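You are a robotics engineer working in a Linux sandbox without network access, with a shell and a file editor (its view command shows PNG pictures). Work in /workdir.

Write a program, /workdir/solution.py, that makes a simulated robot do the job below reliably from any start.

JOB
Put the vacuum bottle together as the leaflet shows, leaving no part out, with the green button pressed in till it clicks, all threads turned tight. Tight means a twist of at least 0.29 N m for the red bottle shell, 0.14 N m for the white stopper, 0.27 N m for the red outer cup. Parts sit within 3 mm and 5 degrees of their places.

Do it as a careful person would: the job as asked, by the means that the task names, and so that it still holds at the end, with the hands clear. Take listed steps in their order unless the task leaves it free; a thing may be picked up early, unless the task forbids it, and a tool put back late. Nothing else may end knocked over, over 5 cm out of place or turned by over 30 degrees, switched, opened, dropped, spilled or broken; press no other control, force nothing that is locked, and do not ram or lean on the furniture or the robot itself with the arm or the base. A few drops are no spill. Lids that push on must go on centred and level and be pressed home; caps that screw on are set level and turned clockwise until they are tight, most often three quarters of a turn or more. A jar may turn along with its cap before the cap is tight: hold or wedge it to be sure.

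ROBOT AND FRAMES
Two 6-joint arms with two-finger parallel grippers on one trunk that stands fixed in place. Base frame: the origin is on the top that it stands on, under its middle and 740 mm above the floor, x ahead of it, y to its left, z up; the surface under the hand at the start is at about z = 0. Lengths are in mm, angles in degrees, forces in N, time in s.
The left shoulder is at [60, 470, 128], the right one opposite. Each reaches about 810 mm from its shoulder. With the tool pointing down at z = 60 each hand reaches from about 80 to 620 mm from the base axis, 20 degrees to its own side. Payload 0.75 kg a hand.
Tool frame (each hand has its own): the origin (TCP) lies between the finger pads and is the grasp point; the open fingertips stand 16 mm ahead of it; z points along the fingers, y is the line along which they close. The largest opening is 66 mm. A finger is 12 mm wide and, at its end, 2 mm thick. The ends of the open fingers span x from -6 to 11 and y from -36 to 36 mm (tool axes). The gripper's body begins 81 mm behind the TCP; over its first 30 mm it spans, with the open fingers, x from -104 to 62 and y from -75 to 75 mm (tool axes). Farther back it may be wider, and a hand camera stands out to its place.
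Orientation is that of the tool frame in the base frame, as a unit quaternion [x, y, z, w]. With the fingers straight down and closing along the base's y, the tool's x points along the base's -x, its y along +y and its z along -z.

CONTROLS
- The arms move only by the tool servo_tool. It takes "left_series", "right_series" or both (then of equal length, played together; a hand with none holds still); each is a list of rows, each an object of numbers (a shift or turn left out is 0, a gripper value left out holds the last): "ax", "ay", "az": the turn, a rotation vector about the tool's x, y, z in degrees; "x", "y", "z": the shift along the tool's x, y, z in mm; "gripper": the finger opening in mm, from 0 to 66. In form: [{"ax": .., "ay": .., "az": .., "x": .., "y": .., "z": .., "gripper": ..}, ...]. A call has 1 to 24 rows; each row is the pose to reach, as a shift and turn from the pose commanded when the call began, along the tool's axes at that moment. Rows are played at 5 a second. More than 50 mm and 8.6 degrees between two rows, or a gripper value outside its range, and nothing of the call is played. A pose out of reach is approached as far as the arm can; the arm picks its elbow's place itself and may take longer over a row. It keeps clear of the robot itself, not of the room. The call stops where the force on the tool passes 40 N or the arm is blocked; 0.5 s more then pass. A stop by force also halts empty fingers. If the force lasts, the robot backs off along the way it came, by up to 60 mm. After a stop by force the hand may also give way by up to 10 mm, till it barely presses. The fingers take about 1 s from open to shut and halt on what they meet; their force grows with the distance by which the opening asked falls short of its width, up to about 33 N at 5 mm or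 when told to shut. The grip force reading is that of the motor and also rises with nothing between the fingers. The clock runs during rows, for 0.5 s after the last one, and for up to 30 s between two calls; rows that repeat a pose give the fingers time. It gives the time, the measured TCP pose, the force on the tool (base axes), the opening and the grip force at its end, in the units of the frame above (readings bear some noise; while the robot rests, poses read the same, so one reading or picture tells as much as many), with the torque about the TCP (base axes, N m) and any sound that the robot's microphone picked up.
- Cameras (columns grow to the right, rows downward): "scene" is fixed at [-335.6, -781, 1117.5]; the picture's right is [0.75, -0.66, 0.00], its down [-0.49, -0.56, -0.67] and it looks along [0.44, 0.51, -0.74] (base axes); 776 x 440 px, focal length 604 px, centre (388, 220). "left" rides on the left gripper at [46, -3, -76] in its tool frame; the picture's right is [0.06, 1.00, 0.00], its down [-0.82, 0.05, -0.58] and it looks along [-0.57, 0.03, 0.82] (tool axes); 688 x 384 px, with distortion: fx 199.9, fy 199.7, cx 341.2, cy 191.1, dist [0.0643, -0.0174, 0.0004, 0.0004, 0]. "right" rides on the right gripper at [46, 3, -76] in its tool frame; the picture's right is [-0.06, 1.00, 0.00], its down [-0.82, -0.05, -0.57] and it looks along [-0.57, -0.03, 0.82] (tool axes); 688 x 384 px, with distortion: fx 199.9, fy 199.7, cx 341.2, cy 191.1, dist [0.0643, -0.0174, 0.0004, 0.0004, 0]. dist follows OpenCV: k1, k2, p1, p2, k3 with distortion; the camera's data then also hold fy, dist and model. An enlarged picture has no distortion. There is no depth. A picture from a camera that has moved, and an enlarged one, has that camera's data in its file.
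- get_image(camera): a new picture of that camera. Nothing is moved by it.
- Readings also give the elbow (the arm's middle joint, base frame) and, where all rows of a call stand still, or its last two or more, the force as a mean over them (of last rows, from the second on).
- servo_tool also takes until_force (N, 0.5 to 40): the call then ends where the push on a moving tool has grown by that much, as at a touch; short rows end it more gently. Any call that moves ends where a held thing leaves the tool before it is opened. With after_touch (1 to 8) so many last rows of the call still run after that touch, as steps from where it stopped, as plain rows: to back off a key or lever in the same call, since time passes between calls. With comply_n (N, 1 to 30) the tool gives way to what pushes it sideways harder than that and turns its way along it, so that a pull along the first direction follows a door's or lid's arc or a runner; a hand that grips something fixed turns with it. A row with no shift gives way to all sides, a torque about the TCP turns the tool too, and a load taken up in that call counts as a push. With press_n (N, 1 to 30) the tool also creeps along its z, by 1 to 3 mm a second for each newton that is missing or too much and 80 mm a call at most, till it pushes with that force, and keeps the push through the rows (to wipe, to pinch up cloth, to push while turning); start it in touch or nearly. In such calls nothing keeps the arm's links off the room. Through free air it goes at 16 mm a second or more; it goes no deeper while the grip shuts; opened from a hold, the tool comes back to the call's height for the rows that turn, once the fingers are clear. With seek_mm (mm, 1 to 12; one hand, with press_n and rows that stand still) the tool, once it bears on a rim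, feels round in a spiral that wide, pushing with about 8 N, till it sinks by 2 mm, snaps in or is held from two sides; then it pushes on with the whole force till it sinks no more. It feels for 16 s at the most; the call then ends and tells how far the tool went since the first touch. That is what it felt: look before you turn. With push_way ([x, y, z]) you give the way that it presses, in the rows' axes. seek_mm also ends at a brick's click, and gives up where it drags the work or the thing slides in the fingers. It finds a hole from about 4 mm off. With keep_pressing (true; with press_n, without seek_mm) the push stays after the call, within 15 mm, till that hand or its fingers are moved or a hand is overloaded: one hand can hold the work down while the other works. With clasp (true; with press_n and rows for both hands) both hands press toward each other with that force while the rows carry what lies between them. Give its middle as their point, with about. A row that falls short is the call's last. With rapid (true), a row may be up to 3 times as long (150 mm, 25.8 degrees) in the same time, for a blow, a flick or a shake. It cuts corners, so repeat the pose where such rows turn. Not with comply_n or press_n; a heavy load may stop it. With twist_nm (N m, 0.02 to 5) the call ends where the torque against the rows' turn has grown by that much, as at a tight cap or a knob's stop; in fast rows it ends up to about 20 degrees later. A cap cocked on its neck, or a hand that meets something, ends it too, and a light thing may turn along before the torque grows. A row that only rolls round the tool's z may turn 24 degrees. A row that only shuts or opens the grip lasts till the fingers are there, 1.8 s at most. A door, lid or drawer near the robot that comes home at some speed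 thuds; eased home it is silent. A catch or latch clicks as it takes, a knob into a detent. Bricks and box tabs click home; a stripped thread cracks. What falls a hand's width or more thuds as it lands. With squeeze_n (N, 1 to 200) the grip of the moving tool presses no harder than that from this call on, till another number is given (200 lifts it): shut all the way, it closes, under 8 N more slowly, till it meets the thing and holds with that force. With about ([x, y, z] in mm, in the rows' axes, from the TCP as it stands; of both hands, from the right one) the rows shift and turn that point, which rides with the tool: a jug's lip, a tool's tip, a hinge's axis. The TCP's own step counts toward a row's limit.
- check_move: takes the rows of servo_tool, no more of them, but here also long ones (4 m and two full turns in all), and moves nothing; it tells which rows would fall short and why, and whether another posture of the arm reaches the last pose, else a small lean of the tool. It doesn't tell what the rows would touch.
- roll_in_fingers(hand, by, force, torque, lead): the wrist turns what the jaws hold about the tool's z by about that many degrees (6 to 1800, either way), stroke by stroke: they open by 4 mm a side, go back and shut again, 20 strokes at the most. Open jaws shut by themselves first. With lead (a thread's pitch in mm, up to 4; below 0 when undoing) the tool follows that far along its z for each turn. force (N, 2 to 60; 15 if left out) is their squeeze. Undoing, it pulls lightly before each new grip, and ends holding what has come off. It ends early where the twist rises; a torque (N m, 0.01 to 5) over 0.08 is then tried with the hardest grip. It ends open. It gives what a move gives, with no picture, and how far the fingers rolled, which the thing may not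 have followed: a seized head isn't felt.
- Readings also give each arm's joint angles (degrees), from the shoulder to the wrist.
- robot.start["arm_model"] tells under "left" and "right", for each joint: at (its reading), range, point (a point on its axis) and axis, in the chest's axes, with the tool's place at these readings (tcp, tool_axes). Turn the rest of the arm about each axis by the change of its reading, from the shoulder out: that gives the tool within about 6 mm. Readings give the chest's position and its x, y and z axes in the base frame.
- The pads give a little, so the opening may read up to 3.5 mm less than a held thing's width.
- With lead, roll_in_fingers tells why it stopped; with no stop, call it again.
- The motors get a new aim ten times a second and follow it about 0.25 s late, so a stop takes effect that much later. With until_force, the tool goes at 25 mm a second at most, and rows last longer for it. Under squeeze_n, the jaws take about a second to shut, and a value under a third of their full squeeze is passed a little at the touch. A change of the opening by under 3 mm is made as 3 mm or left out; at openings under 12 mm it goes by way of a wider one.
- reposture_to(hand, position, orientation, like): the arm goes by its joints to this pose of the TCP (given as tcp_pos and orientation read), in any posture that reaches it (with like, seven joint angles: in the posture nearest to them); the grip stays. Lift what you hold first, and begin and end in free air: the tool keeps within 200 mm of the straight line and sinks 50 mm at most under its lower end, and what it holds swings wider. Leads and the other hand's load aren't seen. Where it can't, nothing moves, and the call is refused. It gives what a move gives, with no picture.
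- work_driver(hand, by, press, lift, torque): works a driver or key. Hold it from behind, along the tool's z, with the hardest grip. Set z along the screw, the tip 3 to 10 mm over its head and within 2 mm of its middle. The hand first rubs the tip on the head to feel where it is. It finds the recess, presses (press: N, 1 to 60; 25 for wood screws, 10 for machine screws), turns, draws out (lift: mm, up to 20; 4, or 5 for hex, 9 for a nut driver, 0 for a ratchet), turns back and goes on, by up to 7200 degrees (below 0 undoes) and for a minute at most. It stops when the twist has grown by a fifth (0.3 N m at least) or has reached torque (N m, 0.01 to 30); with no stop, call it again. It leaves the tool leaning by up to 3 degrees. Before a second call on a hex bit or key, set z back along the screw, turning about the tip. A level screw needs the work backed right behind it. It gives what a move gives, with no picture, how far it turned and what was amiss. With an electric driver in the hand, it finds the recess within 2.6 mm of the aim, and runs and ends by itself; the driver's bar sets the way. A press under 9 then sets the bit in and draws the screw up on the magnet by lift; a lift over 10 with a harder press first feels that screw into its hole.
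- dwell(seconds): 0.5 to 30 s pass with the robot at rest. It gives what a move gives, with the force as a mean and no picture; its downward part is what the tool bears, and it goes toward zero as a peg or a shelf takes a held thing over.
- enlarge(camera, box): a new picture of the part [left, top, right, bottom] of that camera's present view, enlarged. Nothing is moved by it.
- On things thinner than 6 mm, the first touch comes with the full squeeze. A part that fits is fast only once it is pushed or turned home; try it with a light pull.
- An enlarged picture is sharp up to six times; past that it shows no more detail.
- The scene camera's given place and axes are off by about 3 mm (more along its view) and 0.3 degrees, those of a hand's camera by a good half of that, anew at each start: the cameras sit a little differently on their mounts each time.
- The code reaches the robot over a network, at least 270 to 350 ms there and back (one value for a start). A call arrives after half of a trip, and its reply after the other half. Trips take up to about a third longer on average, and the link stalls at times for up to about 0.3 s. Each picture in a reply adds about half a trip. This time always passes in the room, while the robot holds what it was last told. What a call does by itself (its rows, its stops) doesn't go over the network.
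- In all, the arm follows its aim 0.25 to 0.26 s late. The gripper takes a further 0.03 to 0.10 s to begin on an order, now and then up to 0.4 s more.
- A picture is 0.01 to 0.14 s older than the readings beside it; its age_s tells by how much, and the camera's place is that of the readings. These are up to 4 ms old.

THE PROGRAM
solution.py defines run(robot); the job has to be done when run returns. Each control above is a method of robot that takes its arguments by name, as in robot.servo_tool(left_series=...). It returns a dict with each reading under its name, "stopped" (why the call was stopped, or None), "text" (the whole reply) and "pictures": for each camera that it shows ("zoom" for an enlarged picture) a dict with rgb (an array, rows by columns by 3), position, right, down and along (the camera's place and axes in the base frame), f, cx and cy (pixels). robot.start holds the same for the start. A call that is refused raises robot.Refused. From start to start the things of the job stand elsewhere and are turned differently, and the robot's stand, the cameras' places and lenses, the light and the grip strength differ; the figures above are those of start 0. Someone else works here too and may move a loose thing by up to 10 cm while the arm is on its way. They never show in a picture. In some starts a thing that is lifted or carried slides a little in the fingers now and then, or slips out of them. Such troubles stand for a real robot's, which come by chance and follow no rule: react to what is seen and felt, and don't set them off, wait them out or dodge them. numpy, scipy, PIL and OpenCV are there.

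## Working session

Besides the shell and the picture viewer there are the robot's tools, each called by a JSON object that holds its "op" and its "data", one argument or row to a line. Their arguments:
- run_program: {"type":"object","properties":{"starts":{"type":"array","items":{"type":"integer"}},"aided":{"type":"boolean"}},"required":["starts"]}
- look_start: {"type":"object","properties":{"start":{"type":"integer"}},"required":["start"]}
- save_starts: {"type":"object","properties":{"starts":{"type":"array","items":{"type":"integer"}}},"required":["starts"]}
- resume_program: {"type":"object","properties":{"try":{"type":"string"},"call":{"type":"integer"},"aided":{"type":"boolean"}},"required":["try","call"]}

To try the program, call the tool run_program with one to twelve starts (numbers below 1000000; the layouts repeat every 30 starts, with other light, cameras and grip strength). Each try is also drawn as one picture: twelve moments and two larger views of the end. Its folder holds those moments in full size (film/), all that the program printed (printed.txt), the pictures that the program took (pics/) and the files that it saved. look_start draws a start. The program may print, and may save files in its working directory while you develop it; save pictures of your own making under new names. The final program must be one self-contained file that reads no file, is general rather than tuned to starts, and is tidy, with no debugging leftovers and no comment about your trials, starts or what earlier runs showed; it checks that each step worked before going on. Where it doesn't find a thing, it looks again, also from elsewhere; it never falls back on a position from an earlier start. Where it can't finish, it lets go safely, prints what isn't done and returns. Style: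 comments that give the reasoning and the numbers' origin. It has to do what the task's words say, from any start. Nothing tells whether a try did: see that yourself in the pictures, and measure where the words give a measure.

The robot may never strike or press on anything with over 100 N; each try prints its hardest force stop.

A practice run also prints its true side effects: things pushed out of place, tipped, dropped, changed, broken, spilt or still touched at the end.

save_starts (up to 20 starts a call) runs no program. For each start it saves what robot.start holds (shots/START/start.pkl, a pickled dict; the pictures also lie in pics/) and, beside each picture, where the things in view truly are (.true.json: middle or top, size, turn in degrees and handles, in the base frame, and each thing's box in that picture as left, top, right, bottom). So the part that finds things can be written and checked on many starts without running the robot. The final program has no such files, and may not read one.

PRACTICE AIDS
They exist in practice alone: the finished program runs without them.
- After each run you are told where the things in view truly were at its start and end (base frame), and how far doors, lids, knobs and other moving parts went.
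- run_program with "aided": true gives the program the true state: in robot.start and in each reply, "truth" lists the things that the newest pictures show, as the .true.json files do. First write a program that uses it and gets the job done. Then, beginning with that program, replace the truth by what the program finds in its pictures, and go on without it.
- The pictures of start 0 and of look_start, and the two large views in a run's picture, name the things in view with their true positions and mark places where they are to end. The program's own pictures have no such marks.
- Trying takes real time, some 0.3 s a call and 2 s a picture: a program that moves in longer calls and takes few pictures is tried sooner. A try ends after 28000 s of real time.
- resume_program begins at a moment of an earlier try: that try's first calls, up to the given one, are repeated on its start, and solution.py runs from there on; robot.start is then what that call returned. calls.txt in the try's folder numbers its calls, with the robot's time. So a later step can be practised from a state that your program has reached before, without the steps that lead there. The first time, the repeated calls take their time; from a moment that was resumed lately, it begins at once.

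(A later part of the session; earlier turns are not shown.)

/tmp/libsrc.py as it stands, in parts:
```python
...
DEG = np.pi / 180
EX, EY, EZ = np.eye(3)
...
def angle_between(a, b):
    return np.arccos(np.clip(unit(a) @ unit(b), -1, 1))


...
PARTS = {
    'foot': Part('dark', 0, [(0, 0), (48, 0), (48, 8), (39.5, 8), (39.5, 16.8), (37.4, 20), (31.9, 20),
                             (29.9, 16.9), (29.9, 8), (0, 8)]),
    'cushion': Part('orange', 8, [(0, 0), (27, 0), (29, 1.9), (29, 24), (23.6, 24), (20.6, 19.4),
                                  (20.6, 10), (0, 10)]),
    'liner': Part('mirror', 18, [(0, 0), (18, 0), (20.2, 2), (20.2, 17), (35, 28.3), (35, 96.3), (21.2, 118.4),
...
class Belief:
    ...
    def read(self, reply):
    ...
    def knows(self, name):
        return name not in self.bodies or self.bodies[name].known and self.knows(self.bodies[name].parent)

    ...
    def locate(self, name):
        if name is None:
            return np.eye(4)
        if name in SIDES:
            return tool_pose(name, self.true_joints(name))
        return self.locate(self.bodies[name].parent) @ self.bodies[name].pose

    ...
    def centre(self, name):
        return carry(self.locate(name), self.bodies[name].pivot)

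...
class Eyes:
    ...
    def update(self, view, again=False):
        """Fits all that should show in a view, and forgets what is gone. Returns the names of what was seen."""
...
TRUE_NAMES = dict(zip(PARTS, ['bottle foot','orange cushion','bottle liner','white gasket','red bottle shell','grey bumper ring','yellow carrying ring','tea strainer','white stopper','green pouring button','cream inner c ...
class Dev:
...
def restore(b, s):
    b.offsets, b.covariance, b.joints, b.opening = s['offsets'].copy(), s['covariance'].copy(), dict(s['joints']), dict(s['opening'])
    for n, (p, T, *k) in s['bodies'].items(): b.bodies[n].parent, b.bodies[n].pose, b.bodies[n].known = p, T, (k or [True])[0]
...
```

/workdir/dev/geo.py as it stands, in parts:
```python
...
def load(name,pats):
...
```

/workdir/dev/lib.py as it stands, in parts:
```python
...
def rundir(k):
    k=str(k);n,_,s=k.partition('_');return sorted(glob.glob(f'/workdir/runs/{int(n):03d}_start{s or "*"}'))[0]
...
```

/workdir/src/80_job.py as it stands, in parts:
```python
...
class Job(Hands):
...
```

```bash
cd /workdir && dev/S 42_1076 | head -60; echo; dev/S 42_1079 | tail -50; ls runs/042_start1076/ck* runs/042_start1079/ck*
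```

```text
[1 0s] STEP cushion 1 
[6 12s] FOUND outer cup scene camera 1.19 67.65
[6 12s] FOUND cushion scene camera 1.24 125.31
[6 12s] FOUND ring scene camera 1.11 105.06
[6 12s] FOUND bumper scene camera 1.08 162.39
[6 12s] FOUND stopper scene camera 1.00 52.98
[6 12s] FOUND liner scene camera 0.80 51.99
[6 12s] FOUND strainer scene camera 0.84 56.12
[15 12s] FOUND button scene camera 1.04 37.80
[21 12s] LOOKOUT right 30 ['foot', 'gasket', 'shell', 'inner cup']
[23 39s] ORIENT right True [0.68 0.68 0.68 0.68 0.68]
[23 39s] FOUND foot right camera 0.92 71.51
[25 39s] ORIENT right False [0.55 0.55 0.55 0.55 0.56]
[26 39s] ORIENT right False [0.56 0.56 0.56 0.53 0.54]
[28 39s] ORIENT right False [0.56 0.57 0.57 0.57 0.55]
[28 39s] LOOKOUT right 0 ['gasket', 'shell', 'inner cup']
[30 50s] ORIENT right False [0.76 0.76 0.76 0.76 0.76]
[30 50s] FOUND inner cup right camera 1.01 40.66
[30 50s] FOUND gasket right camera 0.73 29.82
[32 50s] ORIENT right False [0.58 0.58 0.58 0.58 0.57]
[33 50s] ORIENT right False [0.72 0.72 0.72 0.71 0.72]
[33 50s] LOOKOUT right 60 ['shell']
[35 59s] ORIENT right False [0.68 0.68 0.67 0.68 0.68]
[35 59s] FOUND shell right camera 0.91 41.32
[40 66s] PLAN cushion 0.72 right
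[52 89s] . servo r 6 tcp [255.9 80. 40.1] lag [-0.01 -0.32 -0.56 -0.06 -0.04 0.12] F [-1.2, 0.2, 1.2] M [-0.05, -0.01, -0.02] w 53.00 0.20 stopped in row 6 (right h
[52 89s] GRIP cushion 53.00 0.20
[56 98s] SETBACK-DROP cushion -44.54 [258.48 83.47 79.73]
[57 102s] SETBACK cushion drop
[58 102s] HOLD cushion False 53.00 [ 0.99 -0.08]
[64 119s] STEP cushion 2 
[65 119s] ON STACK? cushion 0
[66 119s] FOUND cushion scene camera 1.27 128.15
[69 119s] PLAN cushion 1.28 right
[73 132s] SETBACK cushion it lies otherwise than was thought
[76 144s] STEP cushion 3 
[79 144s] PLAN cushion 1.31 left
[81 151s] ORIENT left True [0.75 0.75 0.75 0.75 0.72]
[89 163s] . servo l 6 tcp [255.2 115.6 38.7] lag [-0.11 -0.96 -0.59 0.33 -0.1 -0.17] F [0.7, -0.3, 0.8] M [-0.1, -0.03, -0.07] w 54.10 4.30 stopped in row 6 (left ha
[89 163s] GRIP cushion 54.10 4.30
[91 166s] HOVER cushion 0.12 0.00
[94 171s] PECK cushion 12 [0. 0. 0.]
[104 185s] DOWN? cushion [ 1.07 -0.75 1.24]
[110 196s] ON SEAT? cushion 0.50 1.15 0.63
[110 196s] SEATED? cushion [0.5 1.15 0.63]
[110 196s] STEP liner 1 
[113 196s] PLAN liner inf None
[113 196s] STOPOVER inf None
[113 196s] SETBACK liner no hand can get at it
[113 196s] STEP liner 2 
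[116 196s] PLAN liner inf None
[116 196s] STOPOVER inf None
[116 196s] SETBACK liner no hand can get at it
[116 196s] STEP liner 3 
[119 196s] PLAN liner inf None
[119 196s] STOPOVER inf None
[119 196s] SETBACK liner no hand can get at it
[119 196s] STEP liner 4 
[122 196s] PLAN liner inf None
[122 196s] STOPOVER inf None

[228 378s] DOWN? shell [1.47 6.69 0.14]
[235 391s] ON SEAT? shell 1.62 6.75 0.29
[235 391s] SCREW shell left -15 0.07
[252 425s] GRIP shell 48.60 26.60
[279 478s] GRIP shell 49.10 26.20
[303 528s] GRIP shell 49.10 23.10
[315 550s] SEATED? shell [ 0.65 -1.87 0.06]
[315 550s] STEP bumper 1 
[318 550s] PLAN bumper 0.60 right
[326 566s] GRIP bumper 3.50 26.70
[328 568s] HOVER bumper 0.29 110.00
[330 573s] PECK bumper 172 [0. 0. 0.]
[342 592s] DOWN? bumper [ 0.38 107.72 0.33]
[347 605s] GO AND SEE 0.30 right
[351 613s] ON STACK? bumper 1.20
[351 613s] ON SEAT? bumper 0.85 -0.95 0.38
[351 613s] SEATED? bumper [ 0.85 -0.95 0.38]
[351 613s] STEP ring 1 
[356 623s] PLAN ring inf None
[356 623s] STOPOVER inf None
[356 623s] SETBACK ring no hand can get at it
[356 623s] STEP ring 2 
[359 623s] PLAN ring inf None
[359 623s] STOPOVER inf None
[359 623s] SETBACK ring no hand can get at it
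[359 623s] STEP ring 3 
[362 623s] PLAN ring inf None
[362 623s] STOPOVER inf None
[362 623s] SETBACK ring no hand can get at it
[362 623s] STEP ring 4 
[365 623s] PLAN ring inf None
[365 623s] STOPOVER inf None
[365 623s] SETBACK ring no hand can get at it
[365 623s] STEP ring 5 
[368 623s] PLAN ring inf None
[368 623s] STOPOVER inf None
[368 623s] SETBACK ring no hand can get at it
[368 623s] STEP ring 6 
[371 623s] PLAN ring inf None
[371 623s] STOPOVER inf None
[371 623s] SETBACK ring no hand can get at it
[371 623s] STEP ring 7 
[374 623s] PLAN ring inf None
[374 623s] STOPOVER inf None
[374 623s] SETBACK ring no hand can get at it
[374 623s] STEP ring 8 
[377 623s] PLAN ring inf None
[377 623s] STOPOVER inf None
[377 623s] SETBACK ring no hand can get at it
[377 623s] END cpu 56.87
runs/042_start1076/ck_cushion1.pkl
runs/042_start1076/ck_cushion2.pkl
runs/042_start1076/ck_cushion3.pkl
runs/042_start1076/ck_liner1.pkl
runs/042_start1076/ck_liner2.pkl
runs/042_start1076/ck_liner3.pkl
runs/042_start1076/ck_liner4.pkl
runs/042_start1076/ck_liner5.pkl
runs/042_start1076/ck_liner6.pkl
runs/042_start1076/ck_liner7.pkl
runs/042_start1076/ck_liner8.pkl
runs/042_start1079/ck_bumper1.pkl
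runs/042_start1079/ck_cushion1.pkl
runs/042_start1079/ck_cushion2.pkl
runs/042_start1079/ck_gasket1.pkl
runs/042_start1079/ck_liner1.pkl
runs/042_start1079/ck_ring1.pkl
runs/042_start1079/ck_ring2.pkl
runs/042_start1079/ck_ring3.pkl
runs/042_start1079/ck_ring4.pkl
runs/042_start1079/ck_ring5.pkl
runs/042_start1079/ck_ring6.pkl
runs/042_start1079/ck_ring7.pkl
runs/042_start1079/ck_ring8.pkl
runs/042_start1079/ck_shell1.pkl
```

```bash
cd /workdir && cat > dev/ck.py <<'EOF'
exec(open('/workdir/dev/lib.py').read())
class R: pass
def load_job(run, tag):
    c=pickle.load(open(f'{rundir(run)}/ck_{tag}.pkl','rb'))
    r=R();r.start=pickle.load(open('/workdir/shots/0/start.pkl','rb'));job=Job(r)
    restore(job.belief,c['state']);vars(job).update(c['job']);Dev.truth=c['truth']
    return job
def show(job):
    b=job.belief
    for n in ['board']+list(PARTS):
        t=Dev.truth.get(TRUE_NAMES.get(n,'bottle work board'),{})
        if b.knows(n):
            T=b.locate(n);print(f'{n:10s}',b.bodies[n].parent,b.centre(n).round(1),'tilt %.0f'%(angle_between(T[:3,2],EZ)/DEG),'axis',T[:3,2],'yaw %.0f'%(np.arctan2(T[1,0],T[0,0])/DEG),'| true',t.get('centre'),t.get('tilt'),t.get('yaw'))
        else: print(n,'unknown | true',t.get('centre'),t.get('tilt'),t.get('yaw'))
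EOF
cat > /tmp/t1.py <<'EOF'
exec(open('/workdir/dev/ck.py').read())
for run,tag in (('42_1076','liner2'),('42_1079','ring2')):
    job=load_job(run,tag);show(job);print()
EOF
python3 /tmp/t1.py
```

```text
board      None [363.3 -40.2  -0.2] tilt 0 axis [ 0. -0.  1.] yaw 0 | true [363.0, -40.0, 10.0] 0 -90.0
foot       None [309.1 -40.2  17.9] tilt 1 axis [0.01 0.01 1.  ] yaw -6 | true [308.0, -40.0, 18.0] 0 -90.0
cushion    foot [309.4 -40.7  28.5] tilt 1 axis [0.   0.01 1.  ] yaw -64 | true [309.0, -41.0, 28.0] 0 -153.0
liner      None [ 305.7 -225.1   77.6] tilt 175 axis [ 0.02  0.09 -1.  ] yaw -176 | true [318.0, -210.0, 81.0] 0 -90.0
gasket     None [455.  112.2  29.3] tilt 101 axis [ 0.92 -0.36 -0.18] yaw 163 | true [219.0, -344.0, 14.0] 0 -90.0
shell      None [399.9 110.5  50.5] tilt 90 axis [ 0.74 -0.67  0.  ] yaw -72 | true [399.0, 109.0, 51.0] 90 -44.0
bumper     None [ 419.3 -329.7   23.1] tilt 0 axis [-0. -0.  1.] yaw -0 | true [418.0, -330.0, 23.0] 0 -90.0
ring       None [326.  348.3  11.9] tilt 0 axis [-0.  0.  1.] yaw -34 | true [339.0, 338.0, 12.0] 0 -35.0
strainer   None [ 390.9 -234.7   29.8] tilt 0 axis [ 0. -0.  1.] yaw 0 | true [390.0, -235.0, 30.0] 0 -105.0
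stopper    None [171.  270.3  21.2] tilt 23 axis [-0.39 -0.01  0.92] yaw 0 | true [171.0, 269.0, 21.0] 23 -107.0
button     None [ 289.6 -463.7   16.1] tilt 0 axis [-0. -0.  1.] yaw 0 | true [289.0, -463.0, 15.0] 0 -49.0
inner cup  None [463.1 -56.3  30. ] tilt 0 axis [-0. -0.  1.] yaw 0 | true [462.0, -57.0, 30.0] 0 107.0
outer cup  None [ 431.5 -432.9   40.7] tilt 0 axis [-0.  0.  1.] yaw 0 | true [430.0, -433.0, 41.0] 0 151.0

board      None [370.1   5.5  -0.5] tilt 0 axis [-0. -0.  1.] yaw -1 | true [363.0, 10.0, 10.0] 0 -90.0
foot       None [312.4   7.9  18. ] tilt 0 axis [0.01 0.   1.  ] yaw -10 | true [305.0, 11.0, 18.0] 0 -96.0
cushion    foot [313.2   8.3  27.7] tilt 0 axis [ 0. -0.  1.] yaw 47 | true [306.0, 11.0, 28.0] 0 134.0
liner      foot [313.    8.2  99.4] tilt 0 axis [-0. -0.  1.] yaw 11 | true [306.0, 11.0, 98.0] 0 -7.0
gasket     foot [312.7   8.5 155.3] tilt 0 axis [0. 0. 1.] yaw -10 | true [306.0, 11.0, 155.0] 0 58.0
shell      foot [312.4   8.1 100.9] tilt 0 axis [-0. -0.  1.] yaw -138 | true [305.0, 11.0, 102.0] 0 43.0
bumper     foot [312.1   6.8  30.5] tilt 0 axis [ 0.01 -0.    1.  ] yaw -10 | true [305.0, 10.0, 31.0] 0 -10.0
ring       None [447.6 419.4   8.7] tilt 1 axis [ 0.01 -0.02  1.  ] yaw 116 | true [426.0, 434.0, 12.0] 0 116.0
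strainer   None [ 471.8 -211.1   29.3] tilt 0 axis [0.   0.01 1.  ] yaw -2 | true [467.0, -205.0, 30.0] 0 74.0
stopper    None [214.2 361.9  22.5] tilt 2 axis [-0.01 -0.03  1.  ] yaw 2 | true [203.0, 363.0, 23.0] 0 167.0
button     None [ 290.8 -410.    15.3] tilt 0 axis [-0.  0.  1.] yaw 0 | true [289.0, -406.0, 15.0] 0 -143.0
inner cup  None [433.7 -35.1  30.5] tilt 0 axis [-0.01 -0.    1.  ] yaw -1 | true [427.0, -30.0, 30.0] 0 173.0
outer cup  None [ 563.5 -367.    38.1] tilt 14 axis [ 0.24 -0.    0.97] yaw -1 | true [560.0, -359.0, 38.0] 13 159.0
```

```bash
cd /workdir && cat > /tmp/t1.py <<'EOF'
exec(open('/workdir/dev/ck.py').read())
for run,tag,n in (('42_1077','shell8','shell'),('42_1013','stopper8','stopper'),('42_1044','button8','button'),('42_1058','button8','button'),('42_1022','button8','button'),('42_1000','button8','button')):
    job=load_job(run,tag);b=job.belief
    print(run)
    for m in ('board',n):
        t=Dev.truth.get(TRUE_NAMES.get(m,'bottle work board'),{})
        if b.knows(m):
            T=b.locate(m);print(f'{m:10s}',b.bodies[m].parent,b.centre(m).round(1),'tilt %.0f'%(angle_between(T[:3,2],EZ)/DEG),'axis',T[:3,2],'| true',t.get('centre'),t.get('tilt'),t.get('yaw'))
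        else: print(m,'unknown | true',t.get('centre'),t.get('tilt'),t.get('yaw'))
EOF
python3 /tmp/t1.py; for r in 1077 1013 1044 1058 1022 1000; do echo == $r; dev/S 42_$r | grep -v "ORIENT\|LOOKOUT" | awk '/STEP (shell|stopper|button) 1/{buf=""} {buf=buf"\n"$0} END{print buf}' | head -24; done
```

```text
42_1077
board      None [365.   63.2  -0.4] tilt 0 axis [-0. -0.  1.] | true [363.0, 60.0, 10.0] 0 -90.0
shell      None [491.5 238.4  50. ] tilt 90 axis [ 0.5  -0.87  0.01] | true [492.0, 232.0, 51.0] 90 -151.0
42_1013
board      None [358.2 -42.1  -0.5] tilt 0 axis [ 0. -0.  1.] | true [363.0, -40.0, 10.0] 0 -90.0
stopper    None [ 95.4 335.3  14.6] tilt 180 axis [ 0.  0. -1.] | true [100.0, 336.0, 15.0] 180 56.0
42_1044
board      None [363.7   4.8  -0.6] tilt 0 axis [ 0. -0.  1.] | true [363.0, 10.0, 10.0] 0 -90.0
button     None [ 268.1 -500.7    6.9] tilt 179 axis [ 0.   -0.01 -1.  ] | true [274.0, -496.0, 7.0] 180 129.0
42_1058
board      None [363.7 -39.5  -0.6] tilt 0 axis [ 0. -0.  1.] | true [363.0, -40.0, 10.0] 0 -90.0
button     None [ 270.  -488.6   11.8] tilt 179 axis [-0.   -0.02 -1.  ] | true [267.0, -485.0, 15.0] 180 -81.0
42_1022
board      None [363.8 -39.3  -0.5] tilt 0 axis [ 0. -0.  1.] | true [363.0, -40.0, 10.0] 0 -90.0
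button     right [ 300.3 -402.8   52.6] tilt 177 axis [ 0.02 -0.06 -1.  ] | true [298.0, -402.0, 53.0] 180 -61.0
42_1000
board      None [368.7 -39.1  -0.8] tilt 0 axis [ 0. -0.  1.] | true [363.0, -40.0, 10.0] 0 -90.0
button unknown | true [260.0, -561.0, 7.0] 42 -78.0
== 1077

[227 345s] STEP shell 1 
[230 345s] GO AND SEE 0.09 left
[233 350s] PLAN shell 15.27 left
[243 366s] GRIP shell 48.60 32.50
[246 370s] SETBACK-DROP shell 0.00 [480.1 247.98 113.37]
[247 374s] SETBACK shell drop
[248 374s] HOLD shell False 40.70 [ 0.6 -0.2]
[253 386s] STEP shell 2 
[254 386s] ON STACK? shell 0
[255 386s] FOUND shell scene camera 0.95 73.68
[258 386s] GO AND SEE 0.09 left
[261 394s] PLAN shell inf None
[261 394s] STOPOVER inf None
[261 394s] SETBACK shell no hand can get at it
[263 400s] STEP shell 3 
[266 400s] GO AND SEE 0.09 left
[269 405s] PLAN shell inf None
[269 405s] STOPOVER inf None
[269 405s] SETBACK shell no hand can get at it
[271 412s] STEP shell 4 
[274 412s] GO AND SEE 0.09 left
[277 417s] PLAN shell inf None
[277 417s] STOPOVER inf None
== 1013

[595 1082s] STEP stopper 1 
[598 1082s] PLAN stopper 1.69 left
[606 1099s] GRIP stopper 38.70 31.90
[609 1104s] SETBACK-DROP stopper 27.67 [107.55 252.61 79.3 ]
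[610 1108s] SETBACK stopper drop
[611 1108s] HOLD stopper False 30.70 [ 0.97 -0.57]
[615 1120s] STEP stopper 2 
[616 1120s] ON STACK? stopper 0
[618 1120s] FOUND stopper scene camera 0.78 136.85
[620 1120s] PLAN stopper inf None
[620 1120s] STOPOVER inf None
[620 1120s] SETBACK stopper no hand can get at it
[620 1120s] STEP stopper 3 
[623 1120s] PLAN stopper inf None
[623 1120s] STOPOVER inf None
[623 1120s] SETBACK stopper no hand can get at it
[623 1120s] STEP stopper 4 
[626 1120s] PLAN stopper inf None
[626 1120s] STOPOVER inf None
[626 1120s] SETBACK stopper no hand can get at it
[626 1120s] STEP stopper 5 
[629 1120s] PLAN stopper inf None
[629 1120s] STOPOVER inf None
== 1044

[686 1238s] STEP button 1 
[689 1238s] PLAN button 1.13 right
[704 1262s] GRIP button 16.50 24.60
[707 1266s] . servo r 9 tcp [ 283.8 -445.8 73.5] lag [ -1.62 14.24 -14.62 2.36 19.78 -2.25] F [-1.6, 1.3, -0.1] M [-0.03, 0.01, -0.02] w 8.90 0.10 stopped in row
[707 1266s] SETBACK button the arm was stopped on its way
[709 1267s] HOLD button False 8.90 [ 0.7 -0.75]
[713 1276s] STEP button 2 
[714 1276s] ON STACK? button 0
[715 1276s] FOUND button scene camera 1.20 51.96
[718 1276s] PLAN button inf None
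[718 1276s] STOPOVER inf None
[718 1276s] SETBACK button no hand can get at it
[718 1276s] STEP button 3 
[721 1276s] PLAN button inf None
[721 1276s] STOPOVER inf None
[721 1276s] SETBACK button no hand can get at it
[721 1276s] STEP button 4 
[724 1276s] PLAN button inf None
[724 1276s] STOPOVER inf None
[724 1276s] SETBACK button no hand can get at it
[724 1276s] STEP button 5 
[727 1276s] PLAN button inf None
[727 1276s] STOPOVER inf None
== 1058

[641 1148s] STEP button 1 
[644 1148s] PLAN button 0.89 right
[654 1165s] GRIP button 16.60 26.90
[657 1171s] SETBACK-DROP button 46.81 [ 304.46 -488.13 72.24]
[658 1175s] SETBACK button drop
[659 1175s] HOLD button False 9.20 [ 0.69 -0.8 ]
[663 1184s] STEP button 2 
[664 1184s] ON STACK? button 0
[665 1184s] FOUND button scene camera 0.96 30.52
[666 1184s] FOUND button scene camera 0.91 51.93
[668 1184s] PLAN button inf None
[668 1184s] STOPOVER inf None
[668 1184s] SETBACK button no hand can get at it
[668 1184s] STEP button 3 
[671 1184s] PLAN button inf None
[671 1184s] STOPOVER inf None
[671 1184s] SETBACK button no hand can get at it
[671 1184s] STEP button 4 
[674 1184s] PLAN button inf None
[674 1184s] STOPOVER inf None
[674 1184s] SETBACK button no hand can get at it
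[674 1184s] STEP button 5 
[677 1184s] PLAN button inf None
== 1022

[703 1274s] STEP button 1 
[706 1274s] PLAN button 0.52 right
[717 1294s] GRIP button 16.50 20.00
[720 1300s] SETBACK-DROP button 39.13 [ 277.42 -405.56 65.54]
[721 1304s] SETBACK button drop
[722 1304s] HOLD button False 8.80 [ 0.71 -0.91]
[727 1316s] STEP button 2 
[728 1316s] ON STACK? button 0
[730 1316s] FOUND button scene camera 1.16 51.93
[732 1316s] PLAN button inf None
[732 1316s] STOPOVER 4.57 ['1.0762808534509105' 'right']
[744 1349s] GRIP button 16.50 17.40
[746 1351s] SET DOWN inf False
[746 1351s] SETBACK button there is no place to set it down
[747 1351s] STEP button 3 
[747 1351s] SET DOWN inf False
[747 1351s] SETBACK button there is no place to set it down
[748 1351s] STEP button 4 
[748 1351s] SET DOWN inf False
[748 1351s] SETBACK button there is no place to set it down
[749 1351s] STEP button 5 
[749 1351s] SET DOWN inf False
[749 1351s] SETBACK button there is no place to set it down
== 1000

[720 1251s] STEP button 1 
[723 1251s] PLAN button inf None
[723 1251s] STOPOVER 6.64 ['3.055448277385625' 'right']
[726 1260s] GONE after close-up button 0.35
[726 1260s] SETBACK button it is no longer where it was
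[728 1269s] STEP button 2 
[729 1269s] ON STACK? button 0
[735 1276s] ON STACK? button 0
[737 1280s] FOUND button right camera 1.03 34.36
[738 1280s] FOUND button right camera 0.88 31.27
[738 1280s] GO AND SEE 0.07 right
[741 1285s] PLAN button 9.55 right
[753 1306s] GRIP button 16.30 27.00
[755 1308s] HOLD button False 16.30 [0.98 0.74]
[756 1314s] SETBACK-DROP button -67.50 [ 290.09 -508.71 74.19]
[757 1318s] SETBACK button drop
[758 1318s] HOLD button False 8.50 [ 0.74 -0.24]
[762 1330s] STEP button 3 
[763 1330s] ON STACK? button 0
[769 1337s] ON STACK? button 0
[772 1341s] ON STACK? button 0
[775 1345s] ON STACK? button 0
[777 1350s] FOUND button right camera 0.91 17.97
```

```bash
cd /workdir && for d in runs/030* runs/036* runs/042*; do grep -H "stopped" $d/log.txt | grep -iv "held something between\|shut on\|halted on" | grep -i "leav\|left the\|slip\|lost\|no longer" | sed 's/lag.*\] w/ w/' | cut -c1-260; done | head -40; echo; grep -h "stopped" runs/042_start1044/log.txt | sed 's/.*stopped/stopped/' | sed 's/[0-9.]\+/N/g' | sort | uniq -c | sort -rn | cut -c1-300
```

```text
runs/030_start60/log.txt:[51 102s]   . servo r 7 tcp [297.5  74.8  40.7]  w 53.40 1.60 stopped in row 7 (right hand): the held thing left the tool; the commanded pose is now the measured one stopped in row 7 (right hand): the held thing left the tool; the comm
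runs/030_start61/log.txt:[1014 1815s]   . servo r 16 tcp [ 466.1 -221.6  211.3]  w 49.40 1.10 stopped in row 14 (right hand): the held thing left the tool; the commanded pose is now the measured one heard: thud | stopped in row 14 (right hand): the held thing 
runs/030_start62/log.txt:[56 110s]   . servo r 7 tcp [199.4 -28.2  35.4]  w 55.60 4.00 stopped in row 7 (right hand): the held thing left the tool; the commanded pose is now the measured one stopped in row 7 (right hand): the held thing left the tool; the comm
runs/030_start62/log.txt:[57 111s]   . servo r 3 tcp [199.4 -28.2  35.4]  w 51.30 17.40 stopped in row 3 (right hand): the held thing left the tool; the commanded pose is now the measured one stopped in row 3 (right hand): the held thing left the tool; the com
runs/030_start62/log.txt:[76 145s]   . servo r 7 tcp [198.5 -28.5  37.6]  w 52.40 0.90 stopped in row 7 (right hand): the held thing left the tool; the commanded pose is now the measured one stopped in row 7 (right hand): the held thing left the tool; the comm
runs/030_start65/log.txt:[31 55s]   . servo l 7 tcp [173.2 284.9  35.4]  w 53.70 1.90 stopped in row 7 (left hand): the held thing left the tool; the commanded pose is now the measured one stopped in row 7 (left hand): the held thing left the tool; the command
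runs/030_start65/log.txt:[248 422s]   . servo l 12 tcp [308.1 108.4 182. ]  w 49.20 0.10 stopped in row 6 (left hand): the held thing left the tool; the commanded pose is now the measured one stopped in row 6 (left hand): the held thing left the tool; the comm
runs/030_start70/log.txt:[34 63s]   . servo r 7 tcp [191.9 -27.5  36.2]  w 52.20 19.40 stopped in row 7 (right hand): the held thing left the tool; the commanded pose is now the measured one stopped in row 7 (right hand): the held thing left the tool; the comm
runs/030_start70/log.txt:[58 104s]   . servo r 10 tcp [289.  -71.8 157.6]  w 52.90 0.00 stopped in row 5 (right hand): the held thing left the tool; the commanded pose is now the measured one stopped in row 5 (right hand): the held thing left the tool; the com
runs/030_start73/log.txt:[48 110s]   . servo r 7 tcp [149.8 -97.1  31.1]  w 54.10 1.40 stopped in row 6 (right hand): the held thing left the tool; the commanded pose is now the measured one stopped in row 6 (right hand): the held thing left the tool; the comm
runs/030_start73/log.txt:[81 174s]   . servo r 6 tcp [155.6 -90.8  29.3]  w 53.10 1.70 stopped in row 6 (right hand): the held thing left the tool; the commanded pose is now the measured one stopped in row 6 (right hand): the held thing left the tool; the comm
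runs/030_start73/log.txt:[83 177s]   . servo r 7 tcp [156.8 -88.   44.3]  w 54.10 0.00 stopped in row 2 (right hand): the held thing left the tool; the commanded pose is now the measured one stopped in row 2 (right hand): the held thing left the tool; the comm
runs/030_start73/log.txt:[123 252s]   . servo r 7 tcp [155.  -89.9  31.1]  w 55.10 3.50 stopped in row 5 (right hand): the held thing left the tool; the commanded pose is now the measured one stopped in row 5 (right hand): the held thing left the tool; the com
runs/030_start79/log.txt:[45 88s]   . servo r 7 tcp [ 170.6 -166.5   34.7]  w 51.80 18.50 stopped in row 7 (right hand): the held thing left the tool; the commanded pose is now the measured one stopped in row 7 (right hand): the held thing left the tool; the c
runs/030_start79/log.txt:[140 241s]   . servo r 21 tcp [ 268.8 -240.4  155.8]  w 0.00 11.50 stopped in row 6 (right hand): the held thing left the tool; the commanded pose is now the measured one heard: thud | stopped in row 6 (right hand): the held thing left
runs/030_start82/log.txt:[35 65s]   . servo l 7 tcp [172.  150.7  37.2]  w 51.60 22.90 stopped in row 7 (left hand): the held thing left the tool; the commanded pose is now the measured one stopped in row 7 (left hand): the held thing left the tool; the comman
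runs/030_start84/log.txt:[47 93s]   . servo l 7 tcp [197.1 159.7  37.4]  w 54.70 0.00 stopped in row 7 (left hand): the held thing left the tool; the commanded pose is now the measured one stopped in row 7 (left hand): the held thing left the tool; the command
runs/030_start85/log.txt:[50 94s]   . servo l 7 tcp [219.5 131.6  39.1]  w 55.00 0.00 stopped in row 7 (left hand): the held thing left the tool; the commanded pose is now the measured one stopped in row 7 (left hand): the held thing left the tool; the command
runs/036_start66/log.txt:[393 686s]   . servo l 16 tcp [352.1 319.4 129. ]  w 24.60 0.10 stopped in row 7 (left hand): the held thing left the tool; the commanded pose is now the measured one stopped in row 7 (left hand): the held thing left the tool; the comm
runs/036_start66/log.txt:[413 718s]   . servo l 7 tcp [380.6 352.2  68. ]  w 23.60 1.20 stopped in row 7 (left hand): the held thing left the tool; the commanded pose is now the measured one stopped in row 7 (left hand): the held thing left the tool; the comma
runs/036_start69/log.txt:[61 117s]   . servo r 6 tcp [199.5 -99.1  37.1]  w 53.40 3.90 stopped in row 6 (right hand): the held thing left the tool; the commanded pose is now the measured one stopped in row 6 (right hand): the held thing left the tool; the comm
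runs/036_start71/log.txt:[51 98s]   . servo l 6 tcp [250.4 171.8  38.8]  w 50.90 23.50 stopped in row 6 (left hand): the held thing left the tool; the commanded pose is now the measured one stopped in row 6 (left hand): the held thing left the tool; the comman
runs/036_start77/log.txt:[46 89s]   . servo r 6 tcp [257.8  72.9  38.2]  w 52.90 0.40 stopped in row 6 (right hand): the held thing left the tool; the commanded pose is now the measured one stopped in row 6 (right hand): the held thing left the tool; the comma
runs/036_start80/log.txt:[465 835s]   . servo l 16 tcp [210.9 284.6 140.3]  w 29.50 0.10 stopped in row 5 (left hand): the held thing left the tool; the commanded pose is now the measured one stopped in row 5 (left hand): the held thing left the tool; the comm
runs/036_start81/log.txt:[191 351s]   . servo l 7 tcp [440.  141.7  97.6]  w 41.80 0.10 stopped in row 7 (left hand): the held thing left the tool; the commanded pose is now the measured one stopped in row 7 (left hand): the held thing left the tool; the comma
runs/036_start81/log.txt:[479 873s]   . servo l 7 tcp [171.8 271.1  69.2]  w 29.40 0.10 stopped in row 7 (left hand): the held thing left the tool; the commanded pose is now the measured one stopped in row 7 (left hand): the held thing left the tool; the comma
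runs/042_start1000/log.txt:[50 84s]   . servo r 6 tcp [196.2 -29.8  38. ]  w 51.40 22.40 stopped in row 6 (right hand): the held thing left the tool; the commanded pose is now the measured one stopped in row 6 (right hand): the held thing left the tool; the co
runs/042_start1013/log.txt:[47 91s]   . servo l 6 tcp [152.7 122.   36.9]  w 53.10 0.00 stopped in row 6 (left hand): the held thing left the tool; the commanded pose is now the measured one stopped in row 6 (left hand): the held thing left the tool; the comma
runs/042_start1044/log.txt:[531 928s]   . servo l 7 tcp [ 60.9 301.1  60.2]  w 31.30 0.00 stopped in row 6 (left hand): the held thing left the tool; the commanded pose is now the measured one stopped in row 6 (left hand): the held thing left the tool; the com
runs/042_start1044/log.txt:[707 1266s]   . servo r 9 tcp [ 283.8 -445.8   73.5]  w 8.90 0.10 stopped in row 5 (right hand): the held thing left the tool; the commanded pose is now the measured one stopped in row 5 (right hand): the held thing left the tool; th
runs/042_start1058/log.txt:[31 52s]   . servo l 6 tcp [198.2 129.5  37.5]  w 50.40 23.20 stopped in row 6 (left hand): the held thing left the tool; the commanded pose is now the measured one stopped in row 6 (left hand): the held thing left the tool; the comm
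runs/042_start1069/log.txt:[32 53s]   . servo r 6 tcp [ 167.5 -168.4   32.9]  w 53.50 0.80 stopped in row 6 (right hand): the held thing left the tool; the commanded pose is now the measured one stopped in row 6 (right hand): the held thing left the tool; the 
runs/042_start1076/log.txt:[52 89s]   . servo r 6 tcp [255.9  80.   40.1]  w 53.00 0.20 stopped in row 6 (right hand): the held thing left the tool; the commanded pose is now the measured one stopped in row 6 (right hand): the held thing left the tool; the com
runs/042_start1076/log.txt:[89 163s]   . servo l 6 tcp [255.2 115.6  38.7]  w 54.10 4.30 stopped in row 6 (left hand): the held thing left the tool; the commanded pose is now the measured one stopped in row 6 (left hand): the held thing left the tool; the comm
runs/042_start1077/log.txt:[66 97s]   . servo l 6 tcp [294.4 220.   38.7]  w 53.30 0.00 stopped in row 6 (left hand): the held thing left the tool; the commanded pose is now the measured one stopped in row 6 (left hand): the held thing left the tool; the comma
runs/042_start78/log.txt:[49 84s]   . servo r 6 tcp [157.1 -40.4  34.2]  w 52.60 0.00 stopped in row 6 (right hand): the held thing left the tool; the commanded pose is now the measured one stopped in row 6 (right hand): the held thing left the tool; the comma
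runs/042_start78/log.txt:[77 140s]   . servo r 6 tcp [129.2   7.8  30.4]  w 50.30 21.00 stopped in row 6 (right hand): the held thing left the tool; the commanded pose is now the measured one stopped in row 6 (right hand): the held thing left the tool; the com

      1 stopped on its way
      1 stopped in row N (right hand): the held thing left the tool; the commanded pose is now the measured one
      1 stopped in row N (left hand): the held thing left the tool; the commanded pose is now the measured one
      1 stopped
```

```bash
cd /workdir && cat src/60_motion.py; cat src/40_view.py | sed -n 1,216p
```

```text
# ---------------------------------------------------------------------------------------------
# Moving the arms. Goals are true poses; the believed joint errors and the friction are made up for.

class Arms:
    # Each joint is a spring with friction: it sags under a part of the hand's weight, and it only
    # moves once its command leads it by some play, which grows with that weight's lever.
    STIFFNESS = np.array([200, 240, 190, 95, 95, 12]) * 1e3  # N mm per radian
    SAGGING_WEIGHT = np.array([0, 10, 6, 5, 5, 0])  # N
    RUBBING_WEIGHT = np.array([0, 6.5, 5.7, 3, 3, 0])  # N
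    IDLE_PLAY = np.array([0.25, 0.02, 0.02, 0.11, 0.11, 0.21]) * DEG
    ROW_SHIFT, ROW_TURN, ROWS = 36, 7 * DEG, 24  # within what servo_tool allows

    def __init__(self, robot, belief):
        self.robot, self.belief = robot, belief
        self.reply = robot.start
        self.aim = dict(belief.joints)  # the last command
        self.adrift = set(SIDES)  # the arms whose last command is known to half a degree only
        self.bias = {side: np.zeros(6) for side in SIDES}  # the sag beyond what is foreseen
        self.sounds = []

    def call(self, control, **arguments):
        try:
            reply = getattr(self.robot, control)(**arguments)
        except self.robot.Refused as refusal:
            self.adrift.update(SIDES)
            raise Setback(f'the robot refused: {refusal}') from refusal
        if control != 'enlarge':
            self.reply = reply
            self.belief.read(reply)
            self.sounds.append(str(reply.get('heard')))
        return reply

    def anchor(self, side):
        """Rows count from the last command, which is unknown at first and after a stop: this gives
        an absolute one."""
        self.aim[side] = self.belief.joints[side] + self.friction(side, self.belief.joints[side])[0]
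        pose = tool_pose(side, self.aim[side])
        vector = cv2.Rodrigues(pose[:3, :3])[0].ravel()
        quaternion = np.r_[unit(vector) * np.sin(length(vector) / 2), np.cos(length(vector) / 2)]
        try:
            self.call('reposture_to', hand=side, position=pose[:3, 3].tolist(), orientation=quaternion.tolist(),
                      like=self.reply[side + '_joint angles'])
        except Setback:
            return  # the bias takes up the difference
        self.adrift.discard(side)
        self.bias[side] = np.zeros(6)

    def friction(self, side, joints):
        """The middle and the half width of the range in which a command may lead the joints at rest."""
        lever = joint_twists(side, joints, carry(tool_pose(side, joints), -120 * EZ))[2] / self.STIFFNESS
        return lever * self.SAGGING_WEIGHT, self.IDLE_PLAY + abs(lever) * self.RUBBING_WEIGHT

    def between(self, side, start, end, pace=1.0):
        """Evenly spaced joint angles after start and up to end, close enough to be rows."""
        for count in itertools.count(1):
            steps = np.linspace(start, end, count + 1)
            poses = [tool_pose(side, joints) for joints in steps]
            twists = np.array([twist_between(a, b) for a, b in zip(poses, poses[1:])])
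            if (length(twists[:, :3]).max() <= pace * self.ROW_SHIFT and abs(end - start).max() <= count * 10 * DEG
                    and length(twists[:, 3:]).max() <= pace * self.ROW_TURN):
                return list(steps[1:])

    def send(self, side, aims, opening=None, **options):
        """Commands joint angles, one row each. Returns whether the robot stopped short."""
        aims = [step for a, b in zip([self.aim[side]] + aims, aims) for step in self.between(side, a, b, 1.15)]
        size = -(-len(aims) // -(-len(aims) // (self.ROWS - 3)))
        for first in range(0, len(aims), size):
            back = inverse(tool_pose(side, self.aim[side]))
            rows = []
            for self.aim[side] in aims[first:first + size]:
                twist = twist_between(np.eye(4), back @ tool_pose(side, self.aim[side])) / np.repeat([1, DEG], 3)
                rows.append(dict(zip(('x', 'y', 'z', 'ax', 'ay', 'az'), twist.tolist())))
                if opening is not None:
                    rows[-1]['gripper'] = float(opening)
            reply = self.call('servo_tool', **{side + '_series': rows}, **options)
            if reply['stopped'] or 'out of reach' in reply['text']:
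                self.aim[side] = self.belief.joints[side]  # as the robot does after a stop
                self.adrift.add(side)
                return True
        return False

    def follow(self, side, path, push=0, learn=True, **options):
        """Takes an arm through true joint angles, with a downward push in N at each of them."""
        error, last = self.belief.joint_error(side), self.belief.joints[side]
        start, lead, aims = last, np.zeros(6), []
        for joints, force in zip(path, np.broadcast_to(push, len(path))):
            goal = joints - error
            moving = abs(goal - last) > 0.1 * DEG
            lead, last = np.where(moving, np.sign(goal - last), lead), np.where(moving, goal, last)
            give = -force * joint_twists(side, joints, carry(tool_pose(side, joints), PAD))[2] / self.STIFFNESS
            lead = np.where(abs(give) > 0.1 * DEG, np.sign(give), lead)
            sag, play = self.friction(side, joints)
            aims.append(goal + sag + self.bias[side] + lead * play + give)
        stopped = self.send(side, aims + aims[-1:], **options)
        if learn and not stopped:  # what is left of a short move in free air shows an unforeseen sag
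            miss = goal - self.belief.joints[side]
            telling = (lead != 0) & (abs(goal - start).max() < 12 * DEG)
            share = np.where(abs(miss) > 0.3 * DEG, 0.6, 0.25)  # less than that is mostly scatter
            self.bias[side] = np.clip(self.bias[side] + share * miss * telling, -0.9 * DEG, 0.9 * DEG)
        return stopped

    def travel(self, side, stations, pace=1.0, **options):
        if side in self.adrift:
            self.anchor(side)
        stations = [self.belief.true_joints(side)] + list(stations)
        path = [step for a, b in zip(stations, stations[1:]) for step in self.between(side, a, b, pace)]
        self.bias[side] = self.bias[side] / 2
        if self.follow(side, path, **options):
            raise Setback('the arm was stopped on its way')

    def straight(self, side, goal, step=12, start=None):
        """The joint angles along a straight line of the fingertips."""
        start = self.belief.locate(side) if start is None else start
        twist = twist_between(start, goal, FINGERTIP)
        count = int(max(length(twist[:3]) / step, length(twist[3:]) / (4 * DEG))) + 1
        path = [joints_for(side, twisted(start, twist * (i + 1) / count, FINGERTIP)) for i in range(count)]
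        if min(map(leeway, path)) < -5 * DEG:
            raise Setback('the hand cannot reach that far')
        return path

    def line(self, side, goal, step=12, **options):
        if self.follow(side, self.straight(side, goal, step), **options):
            raise Setback('the hand was stopped')

    def settle(self, side, goal, point=FINGERTIP, tolerance=0.8, slack=1.5):
        """Brings a point of the hand to its goal in free air, to within a tolerance sideways and a
        slack in height. The big joints stick and slip by a millimetre's worth, so the last bit is
        left to the wrist."""
        for _ in range(5):
            joints, pose = self.belief.true_joints(side), self.belief.locate(side)
            miss = twist_between(pose, goal, point)
            if length(miss[:2]) < tolerance and abs(miss[2]) < slack and length(miss[3:]) < 1 * DEG:
                break
            change = joints_for(side, goal) - joints
            if abs(change).max() > 2 * DEG:
                self.line(side, goal, 6)
                continue
            rows = joint_twists(side, joints, carry(pose, point))
            rows, miss = (a / np.array([[0.3, 0.3, slack / 2, 0.5 * DEG, 0.5 * DEG, 1 * DEG]]).T
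                          for a in (rows, miss[:, None]))
            options = []  # as few joints as will do: each that moves may miss by a tenth of a degree
            for used in itertools.product((0, 1), repeat=6):
                change = np.linalg.lstsq(rows * used, miss, rcond=None)[0]
                if (abs(change[:, 0]) > 0.1 * DEG).sum() == sum(used):
                    scatter = ((rows * used * 0.13 * DEG) ** 2).sum()
                    options.append((((rows @ change - miss) ** 2).sum() + scatter, change[:, 0]))
            change = min(options, key=lambda option: option[0])[1]
            if not change.any():
                break
            self.follow(side, [joints + change])

    def grip(self, side, goal):
        """Moves the fingers alone and slowly, since a quick grip would shoot a round part out of them.
        The gripper makes no step under 3 mm as asked, and needs two more rows to arrive."""
        goal = np.clip(goal, 0, FULL_OPENING)
        for _ in range(2):
            start = self.belief.opening[side]
            widths = np.linspace(start, goal, int(abs(goal - start) / 3.2) + 1)[1:]
            if not len(widths):
                break
            rows = [{'gripper': float(width)} for width in (*widths, goal, goal)]
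            if not self.call('servo_tool', **{side + '_series': rows})['stopped']:
                break
            self.aim[side] = self.belief.joints[side]
            self.adrift.add(side)
        return self.belief.opening[side]

    def twist(self, side):
        """The torque in N m against a clockwise turn of the hand."""
        return -tool_pose(side, self.belief.joints[side])[:3, 2] @ self.reply[side + '_wrist_torque']
# ---------------------------------------------------------------------------------------------
# Pictures, and the fit of a shape's edges to them. All of it is in the camera's frame.

# Colours as they were measured in pictures that show the board's wood as WOOD: the direction in RGB,
# how many degrees it may be off, and the range of lengths from shade to light.
WOOD = np.array([96, 72, 52])
COLOURS = {
    'wood': ((73, 55, 40), 2.0, 40, 190), 'table': ((49, 66, 57), 2.0, 50, 240),
    'red': ((95, 25, 19), 5.5, 30, 200), 'orange': ((88, 43, 20), 4.5, 45, 240),
    'yellow': ((79, 59, 19), 4.5, 55, 280), 'green': ((42, 77, 48), 4.0, 40, 200),
    'white': ((60, 58, 55), 2.5, 85, 450), 'cream': ((64, 59, 49), 2.2, 85, 420),
    'metal': ((60, 58, 55), 4.0, 0, 250), 'dark': ((60, 57, 56), 3.5, 0, 100),
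    'mirror': ((59, 60, 54), 12, 0, 450),
}


class View:
    DIRECTIONS = 8

    def __init__(self, camera, picture, gain=1):
        self.camera, self.gain = camera, gain
        self.rgb = picture['rgb']
        self.focal = picture['f']
        self.centre = np.array([picture['cx'], picture['cy']]) - 0.5
        self.size = np.array(self.rgb.shape[1::-1])
        # In logarithms an edge is as strong in shade as in light; the 20 damps the grain of dark parts.
        self.log = np.log(cv2.GaussianBlur(self.rgb.astype(np.float32), (0, 0), 0.8) + 20)
        self.edge_maps, self.tints = None, {}

    def project(self, points):
        return self.centre + self.focal * points[..., :2] / np.maximum(points[..., 2:], 1e-3)

    def rays(self, pixels):
        return unit(np.c_[(pixels - self.centre) / self.focal, np.ones(len(pixels))])

    def contains(self, pixels, border=3):
        return ((pixels > border) & (pixels < self.size - 1 - border)).all(-1)

    def cells(self, pixels):
        """Row and column of the nearest pixels."""
        return tuple(np.clip(pixels[..., i] + 0.5, 0, self.size[i] - 1).astype(np.intp) for i in (1, 0))

    def evidence(self, colour, pixels):
        """Near 1 where pixels have a colour, near -1 where they show wood or table instead, else near 0."""
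        if colour not in self.tints:
            shown = (np.exp(self.log[::2, ::2]) - 19.5) * self.gain
            light = length(shown)
            weights = []
            for direction, tolerance, darkest, lightest in map(COLOURS.get, dict.fromkeys((colour, 'wood', 'table'))):
                angle = np.arccos(np.clip(shown @ unit(np.array(direction)) / light, -1, 1))
                width = np.hypot(tolerance * DEG, 1.5 / light)  # the grain is about 1.5 levels
                beyond = np.log(np.clip(light, darkest, lightest) / light) / 0.15
                weights.append(np.exp(-0.5 * (angle / width) ** 2 - 0.5 * beyond ** 2) * 3 * DEG / width)
            self.tints[colour] = (weights[0] - sum(weights[1:])) / (sum(weights) + 0.03)
            if colour == 'mirror':  # it shows the wood too, but in streaks that the board does not have
                grey, window = self.log[::2, ::2].mean(2), (int(np.clip(self.focal / 250, 5, 15)) | 1,) * 2
                streaks = np.sqrt(abs(cv2.blur(grey * grey, window) - cv2.blur(grey, window) ** 2))
                self.tints[colour] = np.maximum(self.tints[colour], np.clip(streaks / 0.04 - 1.3, -1, 1))
        rows, columns = self.cells(pixels)
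        return self.tints[colour][rows // 2, columns // 2] * self.contains(pixels, 0)

    def edge_likeness(self, pixels, normals, tolerance):
        """Near 1 where an edge runs close by in the right direction, near 0 in clutter or blank."""
        if self.edge_maps is None:
            smooth = cv2.GaussianBlur(self.log, (0, 0), 0.9)
            dx, dy = (cv2.Sobel(smooth, cv2.CV_32F, *order) * 250 for order in ((1, 0), (0, 1)))
            grain = np.median(np.hypot(dx, dy).max(2))
            level = max(50, 3.5 * grain)
            found = cv2.Canny(dx.astype(np.int16), dy.astype(np.int16), 0.6 * level, level, L2gradient=True) > 0
            doubled = np.arctan2(2 * (dx * dy).sum(2), (dx * dx - dy * dy).sum(2))
            self.edge_maps = np.array([
                cv2.distanceTransform(np.uint8(~(found & (np.cos(doubled - angle) > np.cos(36 * DEG)))), cv2.DIST_L2, 3)
                for angle in np.arange(self.DIRECTIONS) * 2 * np.pi / self.DIRECTIONS]).clip(0, 999)
        way = np.round(np.arctan2(normals[:, 1], normals[:, 0]) * self.DIRECTIONS / np.pi).astype(int)
        rows, columns = self.cells(pixels)
        along, across = (np.exp(-0.5 * (self.edge_maps[(way + k) % self.DIRECTIONS, rows, columns] / tolerance) ** 2)
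                         for k in (0, self.DIRECTIONS // 2))
        return (along - 0.4 * across) * self.contains(pixels)

    def crossings(self, pixels, normals, span):
        """Offsets and weights of the five strongest edges that cross each normal within the span."""
        steps = np.arange(-span - 2, span + 3)[:, None]
        colours = 0
        for sideways in (-1.5, 0, 1.5):
            at = np.float32((pixels + sideways * normals[:, ::-1] * [1, -1])[:, None] + steps * normals[:, None])
            colours += cv2.remap(self.log, at[..., 0], at[..., 1], cv2.INTER_LINEAR, borderMode=cv2.BORDER_REPLICATE)
        slope = length(colours[:, 2:] - colours[:, :-2]) / 6
        before, here, after = slope[:, :-2], slope[:, 1:-1], slope[:, 2:]
        peaks = np.where((here > before) & (here >= after), here, 0)
        best = np.argsort(-peaks, 1)[:, :5]
        before, after, peaks = (np.take_along_axis(a, best, 1) for a in (before, after, peaks))
        offsets = best - span + np.clip(0.5 * (before - after) / np.minimum(before - 2 * peaks + after, -1e-9), -.5, .5)
        return offsets, peaks ** 2 / (peaks ** 2 + 0.04 ** 2)  # a step of 4 % a pixel counts half


def unhidden(points, pieces, slack=1.0):
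    """Which points the camera sees past the pieces."""
    ways = length(points)
    seen = np.ones(len(points), bool)
    for shape, pose in pieces:
        seen &= shape.pierce(inverse(pose)[:3, 3], points / ways[:, None] @ pose[:3, :3]) > ways - slack
    return seen


def silhouette(view, shape, pose):
    """Points on the near side of a shape, evenly spread over its image, and the area of each."""
    pixels = view.project(carry(pose, shape.skin))
    low, high = (np.clip(corner, -0.2 * view.size, 1.2 * view.size) for corner in (pixels.min(0), pixels.max(0)))
    shares = (np.mgrid[:18, :18].reshape(2, -1).T + 0.5) / 18
    rays = view.rays(low + shares * (high - low))
    ways = shape.pierce(inverse(pose)[:3, 3], rays @ pose[:3, :3])
    return (rays * ways[:, None].clip(0, 1e6))[ways < np.inf], np.prod(high - low) / len(shares)


class Edges:
    """The edges that a view would show of some pieces, at about every fourth pixel."""

    def __init__(self, view, pieces, screens):
        found = []
        for shape, pose in pieces:
            step = 4 * length(carry(pose, shape.middle)) / view.focal
            points, directions = shape.edges(inverse(pose)[:3, 3], np.clip(step, shape.reach / 40, shape.reach / 6))
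            found.append(np.c_[carry(pose, points), directions @ pose[:3, :3].T])
        found = np.concatenate(found)
        found = found[unhidden(found[:, :3], pieces, 0.6)]
        whole = len(found)
        found = found[(found[:, 2] > 10) & view.contains(view.project(found[:, :3]))]
        found = found[unhidden(found[:, :3], screens)]
        self.share = len(found) / max(whole, 1)
        self.view, self.pieces, self.points = view, pieces, found[:, :3]
        self.pixels = view.project(self.points)
        self.normals = unit(view.project(self.points + 0.05 * found[:, 3:]) - self.pixels)[:, ::-1] * [1, -1]

    def __len__(self):
        return len(self.points)

    def flow(self, pivot):
        """How each point's pixel moves with a twist about the pivot."""
        depth = self.points[:, 2:, None]
        along = np.dstack([np.tile(np.eye(2), (len(self), 1, 1)), -self.points[:, :2, None] / depth])
        along *= self.view.focal / depth
        return np.dstack([along, np.cross((self.points - pivot)[:, None], along)])

    def beside(self, pixels):
        return unhidden(1e4 * self.view.rays(pixels), self.pieces)

    def on_outline(self):
        """Which points border on the background, where an edge can be counted on."""
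        return self.beside(self.pixels + 1.5 * self.normals) != self.beside(self.pixels - 1.5 * self.normals)

    def surround(self, gap):
        """Pixels of the background at some gap from the edges."""
        pixels = np.r_[self.pixels + gap * self.normals, self.pixels - gap * self.normals]
        return pixels[self.beside(pixels)]


class Match:
    """The pose near a guess at which a body's edges lie best on those of a view.

    pieces(pose) gives the body's pieces; doubt is the guess's covariance about the body's pivot.
    """

    FEWEST = 14

    def __init__(self, view, pieces, pivot, guess, doubt, screens):
        self.pose, self.quality, self.share, self.merit = guess, 0, 0, -np.inf
        edges = Edges(view, pieces(guess), screens)
        if len(edges) < self.FEWEST:
            return
        self.share = edges.share
        twist = self.search(edges, carry(guess, pivot), doubt)
        for span, widths in ((7, (2.5, 2, 1.5)), (5, (1.5, 1.2, 1)), (3, (1, 0.8, 0.8))):
            self.pose = twisted(guess, twist, pivot)
            edges = Edges(view, pieces(self.pose), screens)
            if len(edges) < self.FEWEST:
                return
            offsets, strengths = view.crossings(edges.pixels, edges.normals, span)
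            rows = np.einsum('ni,nij->nj', edges.normals, edges.flow(carry(self.pose, pivot)))
            step = np.zeros(6)
            for width in widths:  # each point is drawn to its edges by their nearness, ever more choosily
                pulls = strengths * np.exp(-0.5 * ((offsets - (rows @ step)[:, None]) / width) ** 2)
                total = pulls.sum(1)
                weights = total / (total + 0.3) / width ** 2
                information = rows.T * weights @ rows
                gradient = rows.T @ (weights * (pulls * offsets).sum(1) / (total + 1e-12))
                step = np.linalg.solve(np.eye(6) + doubt @ information, doubt @ gradient - twist)
            twist = twist + step
        self.pose = twisted(self.pose, step, pivot)
        self.edges, self.share, self.support = edges, edges.share, pulls.max(1)
        outline = edges.on_outline()
        self.quality = (self.support @ (0.15 + outline)) / (0.15 + outline).sum()
        self.merit = (self.support - 0.2 - 0.2 * outline).sum()  # tells poses of one shape apart
        # Neighbouring points err alike, so all of them count as 12 that are good to half a pixel
        # and to the 0.2 mm of the outlines.
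        error = np.hypot(0.5, 0.2 * view.focal / np.median(length(edges.points)))
        trust = min(12, len(edges) / 4) / len(edges) * (width / error) ** 2
        self.information, self.gradient = trust * information, trust * (gradient - information @ step)

    @staticmethod
    def search(edges, pivot, doubt):
        """Tries random twists within the doubt, in ever narrower rounds about the best."""
        values, vectors = np.linalg.eigh(doubt)
        root = vectors * np.sqrt(np.maximum(values, 0))
        some = slice(None, None, len(edges) // 120 + 1)
        flow = edges.flow(pivot)[some] @ root
        squares, ways = np.linalg.eigh(np.einsum('nij,nik->jk', flow, flow) / len(flow))
        root, flow, sways = root @ ways, flow @ ways, np.sqrt(np.maximum(squares, 1e-9))
        best, scope = np.zeros(6), sways.max()
        random = np.random.default_rng(0)
        while scope > 0.9:
            tries = best + random.normal(size=(900, 6)) * np.minimum(1.5 * scope / sways, 1.2) * (sways > scope / 8)
            tries[0] = best
            pixels = edges.pixels[some] + (flow @ tries.T).transpose(2, 0, 1)
            scores = edges.view.edge_likeness(pixels, edges.normals[some], max(1.2, scope / 3)).mean(1)
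            best, scope = tries[np.argmax(scores - 0.004 * (tries ** 2).sum(1))], scope / 2.5
        return root @ best
```

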